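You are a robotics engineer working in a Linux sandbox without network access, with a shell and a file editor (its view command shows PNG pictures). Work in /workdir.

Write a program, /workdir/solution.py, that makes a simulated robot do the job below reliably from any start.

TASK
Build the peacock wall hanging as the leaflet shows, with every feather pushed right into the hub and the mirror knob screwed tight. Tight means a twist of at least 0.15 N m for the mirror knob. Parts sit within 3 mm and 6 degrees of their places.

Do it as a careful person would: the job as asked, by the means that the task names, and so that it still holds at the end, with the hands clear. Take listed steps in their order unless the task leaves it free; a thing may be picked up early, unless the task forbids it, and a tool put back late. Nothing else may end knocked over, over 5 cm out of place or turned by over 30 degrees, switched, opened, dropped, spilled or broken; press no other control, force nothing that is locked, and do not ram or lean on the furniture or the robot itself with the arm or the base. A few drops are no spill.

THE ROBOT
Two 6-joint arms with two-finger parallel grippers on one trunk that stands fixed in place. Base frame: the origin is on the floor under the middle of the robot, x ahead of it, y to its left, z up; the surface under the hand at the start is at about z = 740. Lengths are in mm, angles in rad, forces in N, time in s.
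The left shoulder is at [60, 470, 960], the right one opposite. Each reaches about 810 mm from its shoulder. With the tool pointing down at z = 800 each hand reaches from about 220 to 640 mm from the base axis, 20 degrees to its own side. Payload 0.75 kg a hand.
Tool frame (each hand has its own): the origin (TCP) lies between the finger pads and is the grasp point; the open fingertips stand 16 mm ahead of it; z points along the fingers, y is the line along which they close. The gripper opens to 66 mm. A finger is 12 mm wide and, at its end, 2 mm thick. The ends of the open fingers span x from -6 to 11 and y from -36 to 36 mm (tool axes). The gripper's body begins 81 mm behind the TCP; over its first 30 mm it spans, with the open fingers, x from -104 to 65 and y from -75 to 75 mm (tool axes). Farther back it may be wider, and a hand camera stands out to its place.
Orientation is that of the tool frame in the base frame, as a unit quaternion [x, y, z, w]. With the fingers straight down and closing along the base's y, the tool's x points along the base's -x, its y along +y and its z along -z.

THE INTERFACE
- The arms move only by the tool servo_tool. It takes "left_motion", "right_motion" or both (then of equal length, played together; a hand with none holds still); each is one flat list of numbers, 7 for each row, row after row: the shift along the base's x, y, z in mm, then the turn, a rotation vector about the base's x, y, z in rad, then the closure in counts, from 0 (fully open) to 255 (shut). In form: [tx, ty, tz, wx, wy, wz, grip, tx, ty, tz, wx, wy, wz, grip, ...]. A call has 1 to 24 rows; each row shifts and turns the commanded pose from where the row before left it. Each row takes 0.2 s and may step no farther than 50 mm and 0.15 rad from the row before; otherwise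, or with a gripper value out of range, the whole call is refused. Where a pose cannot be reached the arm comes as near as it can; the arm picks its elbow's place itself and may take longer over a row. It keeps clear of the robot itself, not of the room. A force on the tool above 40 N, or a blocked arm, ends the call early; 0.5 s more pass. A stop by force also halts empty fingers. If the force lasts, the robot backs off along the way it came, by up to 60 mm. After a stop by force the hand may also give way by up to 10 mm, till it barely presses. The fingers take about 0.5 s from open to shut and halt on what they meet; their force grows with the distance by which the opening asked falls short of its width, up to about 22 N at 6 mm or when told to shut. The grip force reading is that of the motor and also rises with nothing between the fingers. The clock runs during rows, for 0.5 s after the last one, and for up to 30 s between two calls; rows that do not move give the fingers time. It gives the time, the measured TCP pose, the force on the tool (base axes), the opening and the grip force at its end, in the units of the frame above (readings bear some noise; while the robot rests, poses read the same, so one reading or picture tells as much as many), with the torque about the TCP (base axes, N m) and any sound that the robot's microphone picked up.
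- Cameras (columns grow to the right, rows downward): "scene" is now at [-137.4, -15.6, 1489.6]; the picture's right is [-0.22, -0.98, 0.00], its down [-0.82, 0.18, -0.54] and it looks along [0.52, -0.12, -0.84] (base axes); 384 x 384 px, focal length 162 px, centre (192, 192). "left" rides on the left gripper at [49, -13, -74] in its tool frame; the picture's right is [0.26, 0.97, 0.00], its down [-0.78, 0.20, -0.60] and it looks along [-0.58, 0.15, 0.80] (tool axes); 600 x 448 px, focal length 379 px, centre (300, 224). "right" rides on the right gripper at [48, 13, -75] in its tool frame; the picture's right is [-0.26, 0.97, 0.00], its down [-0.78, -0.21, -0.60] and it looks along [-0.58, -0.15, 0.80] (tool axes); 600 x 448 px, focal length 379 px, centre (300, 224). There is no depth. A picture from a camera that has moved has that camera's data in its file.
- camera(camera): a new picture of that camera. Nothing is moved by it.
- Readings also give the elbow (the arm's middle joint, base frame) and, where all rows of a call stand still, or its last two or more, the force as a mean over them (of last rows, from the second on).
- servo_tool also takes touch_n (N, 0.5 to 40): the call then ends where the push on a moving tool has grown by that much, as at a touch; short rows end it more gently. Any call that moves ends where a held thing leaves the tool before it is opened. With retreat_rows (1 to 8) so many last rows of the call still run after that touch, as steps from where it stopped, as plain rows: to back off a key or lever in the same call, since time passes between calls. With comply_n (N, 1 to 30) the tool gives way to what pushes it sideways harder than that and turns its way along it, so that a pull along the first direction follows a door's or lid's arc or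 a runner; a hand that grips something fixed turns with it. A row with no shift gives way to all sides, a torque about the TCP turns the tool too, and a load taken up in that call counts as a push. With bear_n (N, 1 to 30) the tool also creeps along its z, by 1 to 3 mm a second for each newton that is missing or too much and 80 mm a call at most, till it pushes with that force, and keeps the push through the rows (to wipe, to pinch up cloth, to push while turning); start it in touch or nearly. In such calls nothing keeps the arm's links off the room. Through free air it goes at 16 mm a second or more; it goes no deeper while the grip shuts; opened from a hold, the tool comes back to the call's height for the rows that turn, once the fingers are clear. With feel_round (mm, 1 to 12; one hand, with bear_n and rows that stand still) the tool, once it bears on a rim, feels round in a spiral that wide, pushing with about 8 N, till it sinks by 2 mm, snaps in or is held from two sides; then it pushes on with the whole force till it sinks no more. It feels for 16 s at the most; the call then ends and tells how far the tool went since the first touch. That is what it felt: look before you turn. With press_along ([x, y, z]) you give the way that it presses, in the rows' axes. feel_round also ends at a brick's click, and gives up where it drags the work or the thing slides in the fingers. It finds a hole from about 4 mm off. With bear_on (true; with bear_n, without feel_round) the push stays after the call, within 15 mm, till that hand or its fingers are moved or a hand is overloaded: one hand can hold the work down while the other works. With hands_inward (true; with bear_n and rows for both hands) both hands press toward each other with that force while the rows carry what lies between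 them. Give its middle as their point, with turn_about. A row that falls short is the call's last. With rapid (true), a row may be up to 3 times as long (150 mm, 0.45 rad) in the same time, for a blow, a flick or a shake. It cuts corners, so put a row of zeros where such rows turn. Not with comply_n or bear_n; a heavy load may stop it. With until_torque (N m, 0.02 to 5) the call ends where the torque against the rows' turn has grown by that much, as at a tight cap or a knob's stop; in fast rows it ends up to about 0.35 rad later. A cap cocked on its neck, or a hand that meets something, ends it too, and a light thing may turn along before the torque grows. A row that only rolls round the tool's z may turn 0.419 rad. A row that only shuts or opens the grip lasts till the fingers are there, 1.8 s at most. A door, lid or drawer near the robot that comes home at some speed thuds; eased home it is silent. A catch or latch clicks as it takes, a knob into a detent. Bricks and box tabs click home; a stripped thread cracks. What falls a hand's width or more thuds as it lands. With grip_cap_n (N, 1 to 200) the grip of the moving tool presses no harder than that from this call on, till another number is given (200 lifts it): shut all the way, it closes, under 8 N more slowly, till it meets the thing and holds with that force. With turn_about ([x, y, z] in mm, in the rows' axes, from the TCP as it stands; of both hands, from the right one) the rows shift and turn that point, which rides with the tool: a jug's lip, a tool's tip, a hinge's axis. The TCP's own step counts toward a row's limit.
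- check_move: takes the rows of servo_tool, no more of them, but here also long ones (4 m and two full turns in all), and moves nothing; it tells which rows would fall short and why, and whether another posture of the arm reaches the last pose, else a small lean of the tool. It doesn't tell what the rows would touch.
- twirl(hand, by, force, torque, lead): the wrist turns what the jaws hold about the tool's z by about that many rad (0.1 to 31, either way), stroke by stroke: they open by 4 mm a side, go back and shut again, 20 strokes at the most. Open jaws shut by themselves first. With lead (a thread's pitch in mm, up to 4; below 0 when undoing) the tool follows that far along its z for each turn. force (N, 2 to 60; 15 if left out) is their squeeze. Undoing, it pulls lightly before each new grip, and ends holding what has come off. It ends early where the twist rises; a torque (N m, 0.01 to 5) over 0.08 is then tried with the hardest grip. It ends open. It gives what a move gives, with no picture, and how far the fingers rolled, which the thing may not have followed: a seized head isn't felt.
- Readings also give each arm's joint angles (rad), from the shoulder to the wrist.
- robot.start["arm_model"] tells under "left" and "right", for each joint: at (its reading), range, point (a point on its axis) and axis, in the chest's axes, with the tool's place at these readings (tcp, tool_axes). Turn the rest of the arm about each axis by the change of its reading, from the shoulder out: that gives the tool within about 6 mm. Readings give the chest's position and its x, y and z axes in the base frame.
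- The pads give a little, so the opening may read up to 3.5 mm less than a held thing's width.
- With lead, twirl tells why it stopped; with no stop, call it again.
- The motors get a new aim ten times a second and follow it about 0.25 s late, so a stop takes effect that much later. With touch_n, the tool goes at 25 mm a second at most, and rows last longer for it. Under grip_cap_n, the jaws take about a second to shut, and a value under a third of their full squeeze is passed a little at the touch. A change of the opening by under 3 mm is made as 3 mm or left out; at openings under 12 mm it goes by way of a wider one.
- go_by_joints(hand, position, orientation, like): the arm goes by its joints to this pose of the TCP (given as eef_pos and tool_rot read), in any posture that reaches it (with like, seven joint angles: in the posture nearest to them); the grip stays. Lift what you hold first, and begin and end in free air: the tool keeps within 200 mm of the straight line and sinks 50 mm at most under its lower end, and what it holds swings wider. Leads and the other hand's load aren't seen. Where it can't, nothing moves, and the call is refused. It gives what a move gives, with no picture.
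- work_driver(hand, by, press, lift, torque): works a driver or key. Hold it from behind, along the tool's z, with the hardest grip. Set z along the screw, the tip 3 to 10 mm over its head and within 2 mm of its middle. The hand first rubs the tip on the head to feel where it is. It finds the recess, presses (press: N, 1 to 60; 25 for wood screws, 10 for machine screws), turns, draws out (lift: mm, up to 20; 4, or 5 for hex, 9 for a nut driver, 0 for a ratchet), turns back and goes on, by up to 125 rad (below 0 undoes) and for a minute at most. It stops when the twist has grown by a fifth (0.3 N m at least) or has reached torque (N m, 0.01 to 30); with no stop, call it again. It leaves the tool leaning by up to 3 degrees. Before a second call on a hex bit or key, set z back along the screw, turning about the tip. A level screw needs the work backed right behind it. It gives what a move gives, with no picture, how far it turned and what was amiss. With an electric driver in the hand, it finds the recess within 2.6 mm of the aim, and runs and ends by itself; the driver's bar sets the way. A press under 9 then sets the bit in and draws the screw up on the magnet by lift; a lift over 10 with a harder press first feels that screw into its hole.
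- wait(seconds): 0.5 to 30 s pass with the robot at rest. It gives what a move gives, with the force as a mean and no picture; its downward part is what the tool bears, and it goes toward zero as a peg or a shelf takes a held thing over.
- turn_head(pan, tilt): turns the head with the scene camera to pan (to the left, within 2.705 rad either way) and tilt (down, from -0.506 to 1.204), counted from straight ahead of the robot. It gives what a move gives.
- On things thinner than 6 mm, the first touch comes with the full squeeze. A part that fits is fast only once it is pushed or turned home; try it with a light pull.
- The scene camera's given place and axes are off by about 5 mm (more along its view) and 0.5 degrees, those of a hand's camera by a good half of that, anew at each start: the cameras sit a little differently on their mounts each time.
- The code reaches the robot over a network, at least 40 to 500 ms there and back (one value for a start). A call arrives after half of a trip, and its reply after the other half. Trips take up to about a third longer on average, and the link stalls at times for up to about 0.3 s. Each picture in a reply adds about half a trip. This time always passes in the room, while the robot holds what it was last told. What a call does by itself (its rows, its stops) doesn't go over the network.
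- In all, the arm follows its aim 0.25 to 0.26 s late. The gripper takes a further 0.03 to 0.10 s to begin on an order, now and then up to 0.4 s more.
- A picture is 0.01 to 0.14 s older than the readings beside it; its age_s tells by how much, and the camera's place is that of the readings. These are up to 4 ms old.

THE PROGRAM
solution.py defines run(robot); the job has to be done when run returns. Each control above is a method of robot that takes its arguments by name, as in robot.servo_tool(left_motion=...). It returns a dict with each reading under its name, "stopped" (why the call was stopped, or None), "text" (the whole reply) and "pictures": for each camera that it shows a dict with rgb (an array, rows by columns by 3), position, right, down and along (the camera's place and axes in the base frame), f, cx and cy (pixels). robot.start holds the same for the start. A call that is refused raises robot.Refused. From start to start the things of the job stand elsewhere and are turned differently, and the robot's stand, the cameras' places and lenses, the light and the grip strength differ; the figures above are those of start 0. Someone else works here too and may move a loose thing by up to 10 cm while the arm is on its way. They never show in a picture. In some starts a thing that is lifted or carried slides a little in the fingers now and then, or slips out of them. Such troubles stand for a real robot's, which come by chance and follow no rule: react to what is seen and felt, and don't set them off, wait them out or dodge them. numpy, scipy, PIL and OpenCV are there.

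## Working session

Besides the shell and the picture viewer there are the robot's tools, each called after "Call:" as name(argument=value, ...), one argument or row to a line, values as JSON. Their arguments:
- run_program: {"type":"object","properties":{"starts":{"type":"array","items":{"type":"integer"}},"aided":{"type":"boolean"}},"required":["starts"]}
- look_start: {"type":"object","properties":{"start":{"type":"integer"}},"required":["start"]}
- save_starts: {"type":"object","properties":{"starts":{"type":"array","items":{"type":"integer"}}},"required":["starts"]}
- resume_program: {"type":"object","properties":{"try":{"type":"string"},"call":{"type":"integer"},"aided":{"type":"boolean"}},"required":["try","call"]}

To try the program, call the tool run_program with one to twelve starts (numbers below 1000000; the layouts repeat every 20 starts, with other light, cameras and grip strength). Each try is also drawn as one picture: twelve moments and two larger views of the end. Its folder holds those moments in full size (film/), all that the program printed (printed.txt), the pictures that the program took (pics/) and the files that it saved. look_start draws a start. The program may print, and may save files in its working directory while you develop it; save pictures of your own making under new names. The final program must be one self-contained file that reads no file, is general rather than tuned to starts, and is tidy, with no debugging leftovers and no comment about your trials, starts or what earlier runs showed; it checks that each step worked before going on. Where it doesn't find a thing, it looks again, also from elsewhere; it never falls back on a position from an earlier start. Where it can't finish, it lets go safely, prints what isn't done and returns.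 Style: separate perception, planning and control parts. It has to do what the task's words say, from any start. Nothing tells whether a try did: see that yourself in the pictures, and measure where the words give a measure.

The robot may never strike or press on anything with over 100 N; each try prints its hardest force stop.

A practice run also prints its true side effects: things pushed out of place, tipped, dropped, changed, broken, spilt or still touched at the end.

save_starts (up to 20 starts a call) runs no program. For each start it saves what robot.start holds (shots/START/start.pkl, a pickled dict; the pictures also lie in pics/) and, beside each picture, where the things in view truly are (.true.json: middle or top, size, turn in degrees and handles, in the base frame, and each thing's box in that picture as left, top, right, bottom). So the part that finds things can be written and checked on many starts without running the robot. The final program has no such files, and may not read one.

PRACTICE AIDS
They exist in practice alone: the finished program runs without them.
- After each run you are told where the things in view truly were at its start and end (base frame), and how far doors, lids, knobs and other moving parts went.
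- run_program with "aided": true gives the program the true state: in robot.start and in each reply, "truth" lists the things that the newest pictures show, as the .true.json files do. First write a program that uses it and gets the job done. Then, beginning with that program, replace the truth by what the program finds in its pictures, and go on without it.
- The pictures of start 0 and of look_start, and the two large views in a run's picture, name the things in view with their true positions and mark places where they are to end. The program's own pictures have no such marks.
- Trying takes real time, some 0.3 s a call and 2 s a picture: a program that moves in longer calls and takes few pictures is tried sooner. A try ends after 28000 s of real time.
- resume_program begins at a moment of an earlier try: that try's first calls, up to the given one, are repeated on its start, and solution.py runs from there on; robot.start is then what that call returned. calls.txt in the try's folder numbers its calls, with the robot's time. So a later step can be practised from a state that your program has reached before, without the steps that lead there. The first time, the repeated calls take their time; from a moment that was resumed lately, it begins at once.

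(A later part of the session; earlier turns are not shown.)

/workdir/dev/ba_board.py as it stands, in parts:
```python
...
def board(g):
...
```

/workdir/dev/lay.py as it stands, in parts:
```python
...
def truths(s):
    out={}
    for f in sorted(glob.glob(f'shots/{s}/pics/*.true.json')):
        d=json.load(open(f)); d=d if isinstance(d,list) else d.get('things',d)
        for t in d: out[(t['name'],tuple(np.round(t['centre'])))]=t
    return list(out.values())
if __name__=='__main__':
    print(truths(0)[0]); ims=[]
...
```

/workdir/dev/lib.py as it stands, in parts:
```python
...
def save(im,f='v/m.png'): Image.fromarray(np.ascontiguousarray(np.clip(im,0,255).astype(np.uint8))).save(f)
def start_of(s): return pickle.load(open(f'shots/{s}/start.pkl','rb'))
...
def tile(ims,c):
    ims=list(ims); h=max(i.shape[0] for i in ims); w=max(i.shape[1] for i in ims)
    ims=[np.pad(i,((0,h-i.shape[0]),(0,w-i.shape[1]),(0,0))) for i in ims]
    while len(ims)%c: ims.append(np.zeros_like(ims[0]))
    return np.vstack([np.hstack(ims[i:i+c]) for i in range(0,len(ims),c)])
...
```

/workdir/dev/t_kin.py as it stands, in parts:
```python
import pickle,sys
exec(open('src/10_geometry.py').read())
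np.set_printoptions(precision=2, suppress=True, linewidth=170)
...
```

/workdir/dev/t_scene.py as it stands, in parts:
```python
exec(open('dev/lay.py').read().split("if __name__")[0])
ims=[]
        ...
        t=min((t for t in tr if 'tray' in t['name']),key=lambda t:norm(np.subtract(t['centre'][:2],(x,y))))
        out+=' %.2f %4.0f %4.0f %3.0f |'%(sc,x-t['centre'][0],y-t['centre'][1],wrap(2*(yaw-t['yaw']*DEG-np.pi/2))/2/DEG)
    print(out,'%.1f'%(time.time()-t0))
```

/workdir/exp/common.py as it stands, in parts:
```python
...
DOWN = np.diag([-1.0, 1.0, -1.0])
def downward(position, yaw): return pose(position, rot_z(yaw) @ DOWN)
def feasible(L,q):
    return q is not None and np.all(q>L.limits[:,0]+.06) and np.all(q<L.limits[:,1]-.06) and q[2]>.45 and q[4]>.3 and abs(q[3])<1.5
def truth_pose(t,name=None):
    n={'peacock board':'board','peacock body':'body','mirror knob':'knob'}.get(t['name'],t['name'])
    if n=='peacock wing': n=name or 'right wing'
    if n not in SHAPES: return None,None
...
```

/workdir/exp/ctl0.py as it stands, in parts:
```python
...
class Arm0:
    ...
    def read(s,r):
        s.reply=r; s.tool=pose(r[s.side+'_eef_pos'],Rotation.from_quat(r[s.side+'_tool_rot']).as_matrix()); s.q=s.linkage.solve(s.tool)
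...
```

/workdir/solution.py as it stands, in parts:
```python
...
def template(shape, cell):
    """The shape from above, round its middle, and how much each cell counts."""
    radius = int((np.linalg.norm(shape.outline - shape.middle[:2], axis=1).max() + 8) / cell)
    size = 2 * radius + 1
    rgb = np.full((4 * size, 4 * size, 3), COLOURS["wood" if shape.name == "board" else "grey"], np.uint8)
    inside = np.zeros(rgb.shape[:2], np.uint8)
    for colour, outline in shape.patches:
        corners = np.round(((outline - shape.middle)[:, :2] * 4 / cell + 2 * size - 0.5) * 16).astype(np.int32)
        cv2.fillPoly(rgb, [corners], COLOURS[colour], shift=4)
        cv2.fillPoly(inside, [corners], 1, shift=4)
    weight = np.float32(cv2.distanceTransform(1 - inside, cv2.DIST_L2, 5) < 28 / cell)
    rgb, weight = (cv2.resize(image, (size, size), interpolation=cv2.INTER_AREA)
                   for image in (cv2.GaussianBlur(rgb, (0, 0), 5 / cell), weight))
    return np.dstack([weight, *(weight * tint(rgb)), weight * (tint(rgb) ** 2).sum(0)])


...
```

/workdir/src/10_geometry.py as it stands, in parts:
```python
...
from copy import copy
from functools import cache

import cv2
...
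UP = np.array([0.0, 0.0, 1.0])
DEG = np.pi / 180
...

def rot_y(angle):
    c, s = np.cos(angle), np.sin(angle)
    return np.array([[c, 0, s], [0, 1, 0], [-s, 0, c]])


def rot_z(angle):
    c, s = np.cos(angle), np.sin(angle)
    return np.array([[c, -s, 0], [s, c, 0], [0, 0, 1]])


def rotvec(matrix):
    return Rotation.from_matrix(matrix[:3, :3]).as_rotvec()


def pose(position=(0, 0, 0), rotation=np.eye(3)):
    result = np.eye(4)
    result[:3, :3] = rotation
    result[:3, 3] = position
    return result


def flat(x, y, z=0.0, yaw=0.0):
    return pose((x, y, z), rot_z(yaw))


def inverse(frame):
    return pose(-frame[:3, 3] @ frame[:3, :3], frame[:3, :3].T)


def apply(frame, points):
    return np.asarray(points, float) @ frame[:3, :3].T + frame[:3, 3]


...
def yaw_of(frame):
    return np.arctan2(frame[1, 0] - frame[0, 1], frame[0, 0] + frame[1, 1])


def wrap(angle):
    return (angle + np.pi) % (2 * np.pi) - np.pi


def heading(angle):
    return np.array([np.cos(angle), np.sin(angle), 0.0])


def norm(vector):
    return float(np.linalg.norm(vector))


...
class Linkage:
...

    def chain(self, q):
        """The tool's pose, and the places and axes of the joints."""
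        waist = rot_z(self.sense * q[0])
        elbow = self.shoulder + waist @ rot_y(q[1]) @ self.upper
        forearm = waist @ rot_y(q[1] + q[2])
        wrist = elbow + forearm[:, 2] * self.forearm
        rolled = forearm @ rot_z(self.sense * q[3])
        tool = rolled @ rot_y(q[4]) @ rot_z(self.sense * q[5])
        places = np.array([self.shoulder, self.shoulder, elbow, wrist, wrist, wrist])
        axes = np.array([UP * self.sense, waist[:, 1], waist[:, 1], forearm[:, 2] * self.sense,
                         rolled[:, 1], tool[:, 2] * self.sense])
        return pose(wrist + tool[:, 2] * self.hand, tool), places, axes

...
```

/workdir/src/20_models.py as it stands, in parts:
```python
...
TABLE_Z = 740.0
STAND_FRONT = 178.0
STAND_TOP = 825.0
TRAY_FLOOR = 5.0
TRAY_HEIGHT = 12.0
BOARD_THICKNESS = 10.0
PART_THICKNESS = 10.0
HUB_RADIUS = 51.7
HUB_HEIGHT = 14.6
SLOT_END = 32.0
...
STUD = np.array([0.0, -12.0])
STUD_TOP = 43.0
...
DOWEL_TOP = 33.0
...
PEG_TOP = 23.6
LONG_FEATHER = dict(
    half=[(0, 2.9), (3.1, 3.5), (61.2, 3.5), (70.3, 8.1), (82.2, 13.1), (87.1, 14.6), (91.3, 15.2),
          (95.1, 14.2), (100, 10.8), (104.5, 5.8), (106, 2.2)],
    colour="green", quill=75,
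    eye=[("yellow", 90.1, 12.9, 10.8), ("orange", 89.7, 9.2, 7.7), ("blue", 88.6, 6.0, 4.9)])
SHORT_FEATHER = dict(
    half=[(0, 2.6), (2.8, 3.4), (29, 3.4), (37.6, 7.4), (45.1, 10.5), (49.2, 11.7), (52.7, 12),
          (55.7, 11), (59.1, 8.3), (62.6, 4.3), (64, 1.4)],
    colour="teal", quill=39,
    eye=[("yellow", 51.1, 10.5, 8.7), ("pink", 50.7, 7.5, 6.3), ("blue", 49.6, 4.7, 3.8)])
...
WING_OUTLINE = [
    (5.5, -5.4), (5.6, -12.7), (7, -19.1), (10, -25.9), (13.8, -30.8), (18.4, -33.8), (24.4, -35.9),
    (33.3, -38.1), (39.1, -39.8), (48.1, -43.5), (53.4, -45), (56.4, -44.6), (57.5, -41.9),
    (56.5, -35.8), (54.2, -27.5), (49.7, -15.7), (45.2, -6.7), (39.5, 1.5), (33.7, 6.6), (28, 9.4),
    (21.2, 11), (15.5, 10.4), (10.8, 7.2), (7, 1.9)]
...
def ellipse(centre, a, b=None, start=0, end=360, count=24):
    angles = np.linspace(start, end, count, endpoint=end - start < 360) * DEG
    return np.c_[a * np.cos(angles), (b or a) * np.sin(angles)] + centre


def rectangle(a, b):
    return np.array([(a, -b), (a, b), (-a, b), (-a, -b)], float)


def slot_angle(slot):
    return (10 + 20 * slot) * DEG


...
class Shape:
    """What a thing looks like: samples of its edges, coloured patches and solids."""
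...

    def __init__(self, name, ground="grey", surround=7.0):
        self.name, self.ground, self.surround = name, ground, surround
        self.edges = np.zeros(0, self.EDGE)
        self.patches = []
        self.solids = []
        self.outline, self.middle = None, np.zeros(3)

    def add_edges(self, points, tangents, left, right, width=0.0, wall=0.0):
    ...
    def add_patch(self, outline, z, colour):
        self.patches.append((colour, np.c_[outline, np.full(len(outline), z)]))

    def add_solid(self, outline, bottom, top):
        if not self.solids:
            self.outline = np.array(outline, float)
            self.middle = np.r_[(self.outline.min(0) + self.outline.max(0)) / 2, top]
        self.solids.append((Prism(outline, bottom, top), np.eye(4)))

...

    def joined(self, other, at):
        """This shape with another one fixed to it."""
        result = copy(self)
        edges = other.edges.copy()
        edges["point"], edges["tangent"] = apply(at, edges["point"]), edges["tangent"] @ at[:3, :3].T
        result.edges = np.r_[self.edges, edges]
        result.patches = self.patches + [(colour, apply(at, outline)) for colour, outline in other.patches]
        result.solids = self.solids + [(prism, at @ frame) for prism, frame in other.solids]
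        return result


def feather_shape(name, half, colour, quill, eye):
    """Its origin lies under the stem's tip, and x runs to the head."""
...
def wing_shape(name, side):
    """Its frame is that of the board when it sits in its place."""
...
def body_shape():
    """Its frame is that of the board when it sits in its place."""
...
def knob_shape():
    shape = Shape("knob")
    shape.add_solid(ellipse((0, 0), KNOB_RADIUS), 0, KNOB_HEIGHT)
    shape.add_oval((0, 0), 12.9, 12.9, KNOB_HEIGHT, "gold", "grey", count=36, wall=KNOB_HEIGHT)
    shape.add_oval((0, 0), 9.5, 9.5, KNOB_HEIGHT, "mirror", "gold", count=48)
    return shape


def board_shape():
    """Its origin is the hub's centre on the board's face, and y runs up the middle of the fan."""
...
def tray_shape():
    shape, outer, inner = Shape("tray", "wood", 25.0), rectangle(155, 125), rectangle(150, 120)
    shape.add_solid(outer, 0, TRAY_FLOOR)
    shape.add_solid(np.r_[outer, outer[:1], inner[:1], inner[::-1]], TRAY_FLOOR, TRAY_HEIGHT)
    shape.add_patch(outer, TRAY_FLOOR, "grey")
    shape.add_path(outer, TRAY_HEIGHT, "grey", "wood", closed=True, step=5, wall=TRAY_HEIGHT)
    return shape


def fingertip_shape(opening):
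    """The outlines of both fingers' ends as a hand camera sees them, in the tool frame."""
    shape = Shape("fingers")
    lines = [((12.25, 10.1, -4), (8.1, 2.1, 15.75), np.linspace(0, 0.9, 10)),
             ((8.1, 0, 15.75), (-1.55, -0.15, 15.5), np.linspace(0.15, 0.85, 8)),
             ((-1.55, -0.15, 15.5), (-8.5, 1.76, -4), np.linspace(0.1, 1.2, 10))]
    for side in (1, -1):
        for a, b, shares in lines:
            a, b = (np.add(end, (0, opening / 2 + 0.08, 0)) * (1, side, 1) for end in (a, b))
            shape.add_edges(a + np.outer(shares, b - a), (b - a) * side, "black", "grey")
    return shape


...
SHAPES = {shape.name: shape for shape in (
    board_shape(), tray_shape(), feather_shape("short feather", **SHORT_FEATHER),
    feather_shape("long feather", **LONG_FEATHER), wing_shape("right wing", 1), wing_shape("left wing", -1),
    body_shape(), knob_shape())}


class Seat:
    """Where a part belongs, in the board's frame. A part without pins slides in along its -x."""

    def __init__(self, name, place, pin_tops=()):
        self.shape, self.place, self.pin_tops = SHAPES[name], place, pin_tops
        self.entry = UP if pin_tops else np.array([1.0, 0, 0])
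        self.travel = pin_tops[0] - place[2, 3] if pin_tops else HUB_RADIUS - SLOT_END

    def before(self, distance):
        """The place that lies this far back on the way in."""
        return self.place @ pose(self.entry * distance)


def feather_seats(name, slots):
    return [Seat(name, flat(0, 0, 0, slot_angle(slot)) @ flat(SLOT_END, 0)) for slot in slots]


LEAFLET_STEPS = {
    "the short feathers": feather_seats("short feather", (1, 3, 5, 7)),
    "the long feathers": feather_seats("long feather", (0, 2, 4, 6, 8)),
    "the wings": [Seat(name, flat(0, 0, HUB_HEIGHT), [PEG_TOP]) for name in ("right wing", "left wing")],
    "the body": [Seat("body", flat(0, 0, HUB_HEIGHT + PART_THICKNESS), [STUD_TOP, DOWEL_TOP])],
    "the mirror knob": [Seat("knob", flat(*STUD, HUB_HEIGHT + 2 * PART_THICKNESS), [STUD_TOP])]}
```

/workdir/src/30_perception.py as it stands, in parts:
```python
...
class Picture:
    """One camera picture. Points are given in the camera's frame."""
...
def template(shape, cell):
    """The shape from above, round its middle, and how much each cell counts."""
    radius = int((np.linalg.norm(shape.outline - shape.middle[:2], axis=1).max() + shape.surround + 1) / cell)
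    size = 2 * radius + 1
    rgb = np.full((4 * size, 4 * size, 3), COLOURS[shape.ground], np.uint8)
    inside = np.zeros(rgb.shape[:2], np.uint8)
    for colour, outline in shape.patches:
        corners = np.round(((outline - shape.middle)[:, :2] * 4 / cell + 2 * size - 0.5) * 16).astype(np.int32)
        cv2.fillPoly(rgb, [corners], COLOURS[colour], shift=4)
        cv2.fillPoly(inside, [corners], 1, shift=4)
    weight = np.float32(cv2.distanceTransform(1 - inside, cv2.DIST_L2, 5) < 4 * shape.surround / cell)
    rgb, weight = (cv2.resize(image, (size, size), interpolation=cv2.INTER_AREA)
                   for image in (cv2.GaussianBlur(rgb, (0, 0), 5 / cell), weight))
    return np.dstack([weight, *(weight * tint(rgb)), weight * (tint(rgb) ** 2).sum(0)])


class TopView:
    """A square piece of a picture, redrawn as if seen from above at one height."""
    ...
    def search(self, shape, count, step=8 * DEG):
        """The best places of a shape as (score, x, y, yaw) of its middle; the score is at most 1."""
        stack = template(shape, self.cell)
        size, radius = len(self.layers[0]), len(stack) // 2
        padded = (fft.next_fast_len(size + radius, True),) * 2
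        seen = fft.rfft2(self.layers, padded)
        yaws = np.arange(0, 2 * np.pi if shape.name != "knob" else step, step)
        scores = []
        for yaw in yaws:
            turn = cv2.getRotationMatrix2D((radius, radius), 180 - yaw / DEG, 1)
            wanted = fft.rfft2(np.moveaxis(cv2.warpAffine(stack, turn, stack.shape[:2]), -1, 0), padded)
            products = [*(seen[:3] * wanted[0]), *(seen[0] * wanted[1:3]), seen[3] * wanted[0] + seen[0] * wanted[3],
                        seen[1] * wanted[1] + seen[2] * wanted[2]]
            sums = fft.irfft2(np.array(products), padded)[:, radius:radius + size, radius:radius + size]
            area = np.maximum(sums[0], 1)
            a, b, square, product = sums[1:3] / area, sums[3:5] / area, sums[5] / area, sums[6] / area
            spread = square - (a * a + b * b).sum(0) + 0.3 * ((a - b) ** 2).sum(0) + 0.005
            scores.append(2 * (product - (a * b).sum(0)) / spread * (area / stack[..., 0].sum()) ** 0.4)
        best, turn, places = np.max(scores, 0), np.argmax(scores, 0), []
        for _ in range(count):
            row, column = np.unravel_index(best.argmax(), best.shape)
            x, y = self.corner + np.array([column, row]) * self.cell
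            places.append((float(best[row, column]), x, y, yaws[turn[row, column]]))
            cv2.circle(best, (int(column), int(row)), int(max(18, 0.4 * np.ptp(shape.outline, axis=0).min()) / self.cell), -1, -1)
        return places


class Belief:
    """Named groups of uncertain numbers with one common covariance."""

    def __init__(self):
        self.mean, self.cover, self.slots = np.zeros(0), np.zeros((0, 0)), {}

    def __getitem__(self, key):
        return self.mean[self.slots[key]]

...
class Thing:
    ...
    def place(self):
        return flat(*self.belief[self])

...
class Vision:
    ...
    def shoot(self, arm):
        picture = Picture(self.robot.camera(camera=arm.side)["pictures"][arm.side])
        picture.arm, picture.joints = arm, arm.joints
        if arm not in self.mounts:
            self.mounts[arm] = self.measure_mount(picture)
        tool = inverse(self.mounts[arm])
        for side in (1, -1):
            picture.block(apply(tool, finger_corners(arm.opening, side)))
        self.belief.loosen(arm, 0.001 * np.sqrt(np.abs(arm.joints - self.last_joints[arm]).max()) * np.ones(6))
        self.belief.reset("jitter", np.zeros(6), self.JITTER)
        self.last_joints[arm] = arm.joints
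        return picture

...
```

View /workdir/v/m.png

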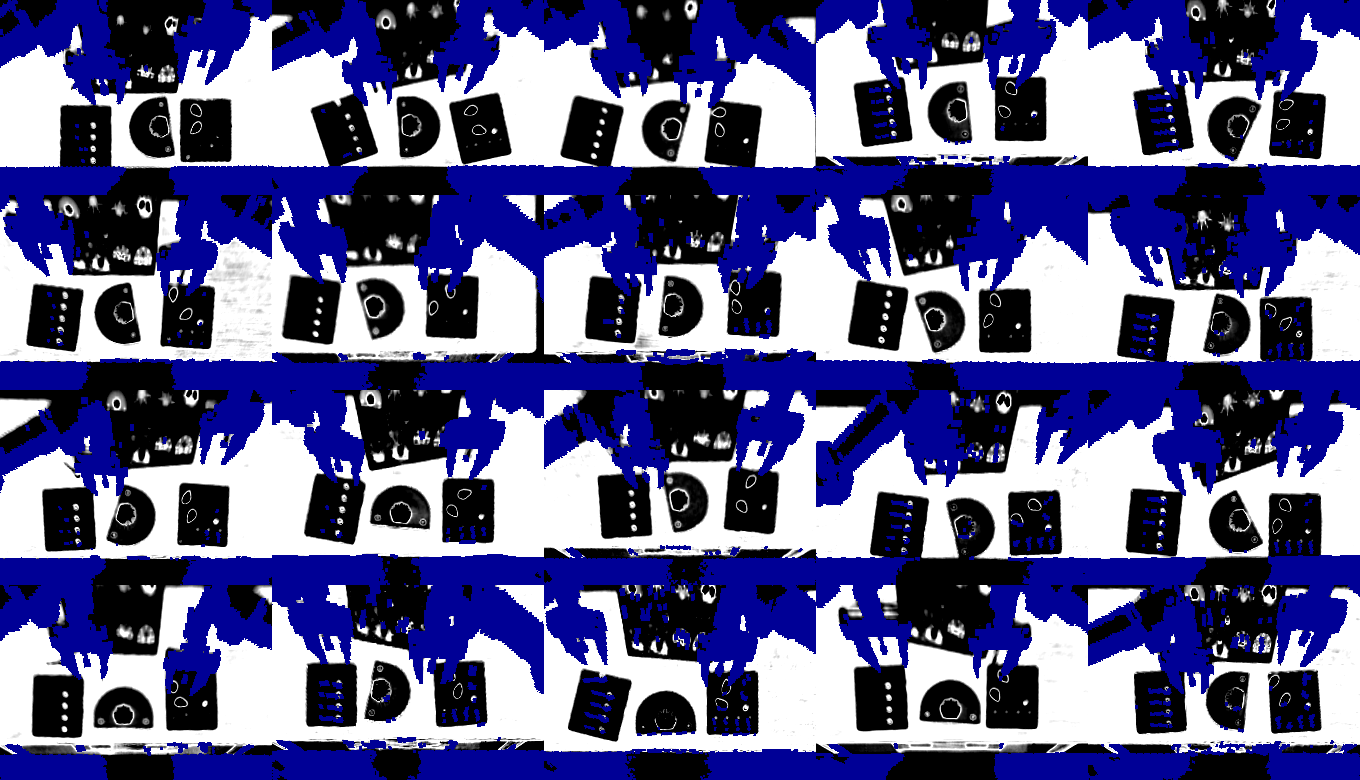

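```bash
cd /workdir && ls runs/017_start13 runs/017_start13/film; ls runs/017_start13/pics | tail -5; tail -3 runs/017_start13/calls.txt; cat runs/017_start13/pics/$(ls runs/017_start13/pics | tail -2 | head -1) | head -c 1500; python3 - <<'E'
exec(open('dev/lib.py').read())
o=np.array(WING_OUTLINE); o=np.vstack([np.linspace(a,b,20,endpoint=False) for a,b in zip(o,np.roll(o,-1,0))])
print()
for d in range(0,180,10):
    u=heading(d*DEG)[:2]; v=np.array([-u[1],u[0]]); a,b=o@u,o@v; best=None
    for t in np.arange(b.min()+8,b.max()-8,.5):
        m=np.abs(b-t)<5.5; hi=np.argmax(np.where(m,a,-1e9)); lo=np.argmin(np.where(m,a,1e9))
        def slope(i): e=o[(i+12)%len(o)]-o[i-12]; return np.degrees(np.arctan((e@u)/(e@v)))
        sc=max(abs(slope(hi)),abs(slope(lo)))
        if best is None or sc<best[0]: best=(sc,u*(a[hi]+a[lo])/2+v*t,a[hi]-a[lo],b[hi]-b[lo])
    print(d,best)
E
```

```text
runs/017_start13:
calls.txt
film
film.png
pics
printed.txt
solution.py

runs/017_start13/film:
00_0s.png
01_19s.png
02_35s.png
03_51s.png
04_69s.png
05_87s.png
06_103s.png
07_124s.png
08_150s.png
09_178s.png
10_223s.png
11_301s.png
156_right.png
159_right.json
159_right.png
162_right.json
162_right.png
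131 254.2 s camera
132 300.1 s twirl
133 300.3 s camera
{"position": [412.2, -24.8, 861.3], "right": [0.6221, -0.7778, -0.0904], "down": [-0.5749, -0.5321, 0.6216], "along": [-0.5315, -0.3347, -0.7781], "f": 378.6, "cx": 300.0, "cy": 224.0, "age_s": 0.028}
0 (np.float64(17.954949713943996), array([ 30.8, -24. ]), np.float64(47.730000000000004), np.float64(-10.379999999999999))
10 (np.float64(10.228804606367596), array([ 29.86, -21.35]), np.float64(43.89388512784979), np.float64(-10.785956071815182))
20 (np.float64(2.714412353167228), array([ 29.36, -19.85]), np.float64(41.11932390511235), np.float64(-10.337036644341378))
30 (np.float64(0.6689266497149519), array([ 30.05, -20.55]), np.float64(40.08409421321224), np.float64(-0.9723122473387775))
40 (np.float64(0.8487147335783061), array([ 24.16, -11.6 ]), np.float64(40.34197129940759), np.float64(5.435299134157599))
50 (np.float64(3.243011690091816), array([ 27.48, -15.29]), np.float64(41.35220634354948), np.float64(4.9353348944632))
60 (np.float64(4.487372830078656), array([ 27.59, -14.49]), np.float64(42.63742631289132), np.float64(6.9498113220980855))
70 (np.float64(5.693699659399582), array([ 28.21, -14.19]), np.float64(43.57138355931775), np.float64(2.912964079217975))
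80 (np.float64(4.898695434400335), array([ 26.  , -13.21]), np.float64(45.62069953201353), np.float64(10.552263937645819))
90 (np.float64(14.170174452397834), array([ 24.5 , -13.11]), np.float64(48.22), np.float64(8.540000000000003))
100 (np.float64(24.170174452397834), array([ 20.14, -13.85]), np.float64(49.36929524841843), np.float64(5.75453618239462))
110 (np.float64(26.624407486688735), array([ 37.64, -17.1 ]), np.float64(63.28542003139333), np.float64(10.66850089985089))
120 (np.float64(9.928474135461261), array([ 37.  , -16.49]), np.float64(68.08139720814412), np.float64(7.920439014783554))
130 (np.float64(2.6359204140804247), array([ 38.6 , -14.54]), np.float64(68.65667595105154), np.float64(-0.08701926395853299))
140 (np.float64(4.99999999999999), array([ 34.12, -17.9 ]), np.float64(68.00480537330743), np.float64(-9.676140560087747))
150 (np.float64(16.282905324375147), array([ 31.67, -22.25]), np.float64(64.75516746379535), np.float64(-10.79924009992463))
160 (np.float64(23.895121855380438), array([ 31.47, -25.92]), np.float64(58.95081195672629), np.float64(-10.586051891177195))
170 (np.float64(22.907408671265816), array([ 31.4 , -25.83]), np.float64(52.89294793678476), np.float64(-10.880535766063035))
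```

```bash
cd /workdir && python3 - <<'E'
import re
p='src/10_geometry.py'; s=open(p).read()
s=s.replace('''def rot_y(angle):''','''def rot_x(angle):
    c, s = np.cos(angle), np.sin(angle)
    return np.array([[1, 0, 0], [0, c, -s], [0, s, c]])


def rot_y(angle):''')
s=s.replace('''def inverse(frame):''','''def downward(position, yaw):
    """A tool that points down, its camera looking toward yaw."""
    return pose(position, rot_z(yaw) * (-1, 1, -1))


def inverse(frame):''')
s=s.replace('''    def chain(self, q):''','''    def polar(self, point):
        """The bearing and the level distance of a point from the shoulder."""
        x, y = (point - self.shoulder)[:2]
        return np.arctan2(y, x), np.hypot(x, y)

    def chain(self, q):''')
open(p,'w').write(s)

p='src/20_models.py'; s=open(p).read()
i=s.index('class Seat:')
s=s[:i]+'''class Seat:
    """Where a part belongs, in the board's frame. A part without pins slides in along its -x.

    gates are the distances from home at which the part meets the slot's mouth or a pin's top.
    """

    def __init__(self, name, place, pin_tops=()):
        self.shape, self.place, self.slides = SHAPES[name], place, not pin_tops
        self.entry = np.array([1.0, 0, 0]) if self.slides else UP
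        self.gates = [HUB_RADIUS - SLOT_END] if self.slides else [top - place[2, 3] for top in pin_tops]

    def before(self, distance, height=0.0, dip=0.0):
        """The place that lies this far back on the way in, lifted and with the tip dipped."""
        return self.place @ pose(self.entry * distance + UP * height, rot_y(-dip))

    def miss(self, place):
        """How far a part is from home: back along the way in, beside it, and turned."""
        change = inverse(self.place) @ place
        point = np.zeros(3) if self.slides else self.shape.middle
        shift = apply(change, point) - point
        back = shift @ self.entry
        return back, norm(shift - back * self.entry), 0.0 if self.shape.round else norm(rotvec(change))

    def has_taken(self, place, gate=0):
        """Whether a part is past a gate."""
        back, beside, turn = self.miss(place)
        return -4 < back < self.gates[gate] - 2 and beside < 4 and turn < 0.25


def feather_seats(name, slots):
    return [Seat(name, flat(0, 0, 0, slot_angle(slot)) @ flat(SLOT_END, 0)) for slot in slots]


LEAFLET_STEPS = {
    "the short feathers": feather_seats("short feather", (1, 3, 5, 7)),
    "the long feathers": feather_seats("long feather", (0, 2, 4, 6, 8)),
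    "the wings": [Seat(name, flat(0, 0, HUB_HEIGHT), [PEG_TOP]) for name in ("right wing", "left wing")],
    "the body": [Seat("body", flat(0, 0, HUB_HEIGHT + PART_THICKNESS), [STUD_TOP, DOWEL_TOP])],
    "the mirror knob": [Seat("knob", flat(*STUD, HUB_HEIGHT + 2 * PART_THICKNESS), [STUD_TOP])]}
SEATS = [seat for seats in LEAFLET_STEPS.values() for seat in seats]


'''
s=s.replace('''        self.outline, self.middle = None, np.zeros(3)
''','''        self.outline, self.middle, self.round = None, np.zeros(3), False
''')
s=s.replace('''    shape = Shape("knob")
''','''    shape = Shape("knob")
    shape.round = True
''')
s=s.replace('''    def joined(self, other, at):''','''    @cached_property
    def rim(self):
        """Points all round the outline, at the level of the origin."""
        ends = zip(self.outline, np.roll(self.outline, -1, 0))
        points = np.vstack([np.linspace(a, b, 1 + int(norm(b - a) / 10), endpoint=False) for a, b in ends])
        return np.c_[points, np.zeros(len(points))]

    def joined(self, other, at):''')
s=s.replace('''    shape, outer, inner = Shape("tray", "wood", 25.0), rectangle(155, 125), rectangle(150, 120)''','''    shape, outer, inner = Shape("tray"), rectangle(*TRAY_HALF), rectangle(*TRAY_HALF - 5)''')
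s=s.replace('''    shape.add_patch(outer, TRAY_FLOOR, "grey")
''','')
s=s.replace('TRAY_FLOOR = 5.0\n','TRAY_HALF = np.array([155.0, 125.0])\nTRAY_FLOOR = 5.0\n')
s=s.replace('''def __init__(self, name, ground="grey", surround=7.0):
        self.name, self.ground, self.surround = name, ground, surround''','''def __init__(self, name, ground="grey"):
        self.name, self.ground = name, ground''')
s=s.replace('''def fingertip_shape(opening):''','''def leaflet_shape():
    """A flight of steps round the leaning sheet. Its origin is the middle of its foot, and x runs back."""
    shape = Shape("leaflet")
    for step in range(6):
        outline = rectangle(100, LEAFLET_HALF_WIDTH) + (100 + step * 50 * LEAFLET_LEAN, 0)
        shape.add_solid(outline, 50 * step, 50 * step + 50)
    return shape


def stand_shape():
    shape = Shape("stand")
    shape.add_solid(rectangle(150, 700) + (STAND_FRONT - 150, 0), 0, STAND_TOP)
    return shape


def fingertip_shape(opening):''')
s=s.replace('''    board_shape(), tray_shape(), feather_shape("short feather", **SHORT_FEATHER),
    feather_shape("long feather", **LONG_FEATHER), wing_shape("right wing", 1), wing_shape("left wing", -1),
    body_shape(), knob_shape())}''','''    board_shape(), tray_shape(), leaflet_shape(), stand_shape(),
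    feather_shape("short feather", **SHORT_FEATHER), feather_shape("long feather", **LONG_FEATHER),
    wing_shape("right wing", 1), wing_shape("left wing", -1), body_shape(), knob_shape())}''')
s=s.replace('BOARD_THICKNESS = 10.0\n','LEAFLET_HALF_WIDTH = 210.0\nLEAFLET_LEAN = 0.3\nBOARD_THICKNESS = 10.0\n')
s=s.replace('''def fingertip_shape''','''def fingertip_shape''')
open(p,'w').write(s)
p='src/10_geometry.py'; s=open(p).read()
s=s.replace('from functools import cache\n','from functools import cache, cached_property\nfrom itertools import product\n')
open(p,'w').write(s)

p='src/30_perception.py'; s=open(p).read()
s=s.replace("max() + shape.surround + 1) / cell)","max() + 8) / cell)").replace("< 4 * shape.surround / cell)","< 4 * 7 / cell)")
s=s.replace('2 * np.pi if shape.name != "knob" else step','step if shape.round else 2 * np.pi')
s=s.replace("square, product = sums","square, cross = sums").replace("(product - (a * b)","(cross - (a * b)")
s=s.replace('''class Belief:''','''class TableMap:
    """Where the scene camera sees the table's bare wood, which it learns from round the board."""

    def __init__(self, view, board_middle):
        self.view, colours = view, view.layers[1:3]
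        columns, rows = ((ellipse(board_middle, 185, count=90) - view.corner) / view.cell).astype(int).T
        ring = colours[:, rows, columns]
        wood = np.median(ring[:, ring[1] > 0.8 * np.median(ring[1])], 1)
        self.wood = np.float32(np.clip(1.5 - np.linalg.norm(colours - wood[:, None, None], axis=0) / 0.12, 0, 1))
        ticks = np.arange(len(self.wood)) * view.cell
        self.x, self.y = np.meshgrid(ticks + view.corner[0], ticks + view.corner[1])

    def find_box(self, back, half, allowed):
        """The best place of a box that hides the wood from -back to back along x, or from 0 on, as (score, place)."""
        ticks = np.arange(-50, 51) * self.view.cell
        grid, best = np.stack(np.meshgrid(ticks, ticks), -1), (-1.0, None)
        for yaw in np.arange(-40, 41, 2) * DEG:
            x, y = np.moveaxis(grid @ rot_z(yaw)[:2, :2], -1, 0)
            outside = np.maximum(np.abs(x) - back if back else -x, np.abs(y) - half)
            kernel = outside * np.exp(-0.5 * (outside / 10) ** 2) * (back > 0 or x < 40)
            kernel = np.where(kernel > 0, kernel / kernel[kernel > 0].sum(), -kernel / kernel[kernel < 0].sum())
            scores = cv2.filter2D(self.wood, -1, np.float32(kernel)) * allowed
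            peak = np.unravel_index(scores.argmax(), scores.shape)
            if scores[peak] > best[0]:
                best = scores[peak], flat(self.x[peak], self.y[peak], TABLE_Z, yaw)
        return best

    def front(self):
        """The x from which on the table is sure to be there."""
        share = np.where(np.abs(self.y) < 500, self.wood, 0).sum(0) * self.view.cell / 1000
        return self.x[0, np.argmax(share > 0.3)]


class Belief:''')
open(p,'w').write(s)
E
cat > dev/t_scene2.py <<'E'
exec(open('dev/lay.py').read().split("if __name__")[0])
ims=[]
for s in range(20):
    S=start_of(s); p=Picture(S['pictures']['scene']); t0=time.time()
    view=TopView(p,p.read_pose,(480,0,748),680,5.0); tr=truths(s)
    B=view.search(SHAPES['board'],1,5*DEG)[0]; M=TableMap(view,B[1:3]); out='%2d %.2f'%(s,B[0])
    im=np.dstack([M.wood*255]*3).astype(np.uint8).copy()
    for side in(1,-1):
        sc,T=M.find_box(155,125,(side*(M.y-B[2])>150)&(M.x<650)); t=min((t for t in tr if 'tray' in t['name']),key=lambda t:norm(np.subtract(t['centre'][:2],T[:2,3])))
        out+=' %.2f %4.0f %4.0f %3.0f |'%(sc,*(T[:2,3]-t['centre'][:2]),wrap(2*(yaw_of(T)-t['yaw']*DEG-np.pi/2))/2/DEG)
    sc,T=M.find_box(0,210,(M.x>B[1]+60)&(M.x<850)&(abs(M.y)<300)); out+=' leaf %.2f %s %.0f front %.0f'%(sc,T[:2,3],yaw_of(T)/DEG,M.front())
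    cv2.polylines(im,[((apply(T,SHAPES['leaflet'].rim)[:,:2]-view.corner)/5).astype(int)],True,(255,0,0))
    print(out,'%.1f'%(time.time()-t0)); ims.append(np.ascontiguousarray(im.transpose(1,0,2)[::-1,::-1])[20:215])
save(tile(ims,5))
E
python3 dev/t_scene2.py
```

```text
 0 0.74 0.72    7   -1   1 | 0.95    5    0   0 | leaf 0.80 [590.   0.] 0 front 215 0.7
 1 0.73 0.78    9   11   0 | 0.90   12    2   0 | leaf 0.86 [650. -90.] 12 front 220 0.6
 2 0.70 0.83    6    7  -1 | 0.80    3    4  -1 | leaf 0.74 [640.  95.] 6 front 220 0.6
 3 0.70 0.89   11   10   0 | 0.89   10    5   0 | leaf 0.89 [720.  55.] 6 front 235 0.6
 4 0.74 0.82    9    9  -1 | 0.84   11   -7   1 | leaf 0.79 [650. -40.] 0 front 220 0.6
 5 0.72 0.94    3   -6  -1 | 0.87    6   -4   0 | leaf 0.93 [650. 110.] 0 front 225 0.6
 6 0.70 0.89    1    0   0 | 0.84   -5   -3   0 | leaf 0.75 [700. 130.] 2 front 235 0.6
 7 0.73 0.87   -6    5   0 | 0.74    3   -4   1 | leaf 0.70 [ 710. -120.] 0 front 220 0.6
 8 0.72 0.88    7    3  -1 | 0.93   -4   -4  -1 | leaf 0.73 [690.  35.] 12 front 215 0.6
 9 0.73 0.87   -1   -5   0 | 0.77    8   -8   0 | leaf 0.87 [580.  35.] 0 front 215 0.6
10 0.74 0.93   -5    9   1 | 0.93   -9   12   1 | leaf 0.79 [665. -80.] 6 front 215 0.6
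11 0.74 0.88    6    2   0 | 0.92    5   -5   0 | leaf 0.90 [685. -20.] 10 front 220 0.6
12 0.71 0.91   -5    3   0 | 0.92   -8    5  -1 | leaf 0.79 [695. -55.] 2 front 235 0.7
13 0.71 0.75    1    4   0 | 0.88   -3   -7   0 | leaf 0.86 [635. -60.] 2 front 215 0.6
14 0.73 0.86   -2    8   2 | 0.67    8   -2   1 | leaf 0.80 [ 640. -100.] 20 front 215 0.7
15 0.71 0.95  -12  -12   1 | 0.72  -13  -10  -2 | leaf 0.64 [715. 100.] -4 front 215 0.7
16 0.73 0.93   10   -7   0 | 0.86   10  -11   1 | leaf 0.71 [745.  75.] -12 front 240 0.7
17 0.76 0.90    6   -4   0 | 0.86    1  -12   0 | leaf 0.85 [680.  50.] -6 front 220 0.6
18 0.72 0.87    3   10  -1 | 0.84    1   -2   1 | leaf 0.78 [730.  40.] -12 front 230 0.6
19 0.74 0.83  -13   -3   1 | 0.90  -15    4   1 | leaf 0.64 [665. -35.] 0 front 220 0.6
```

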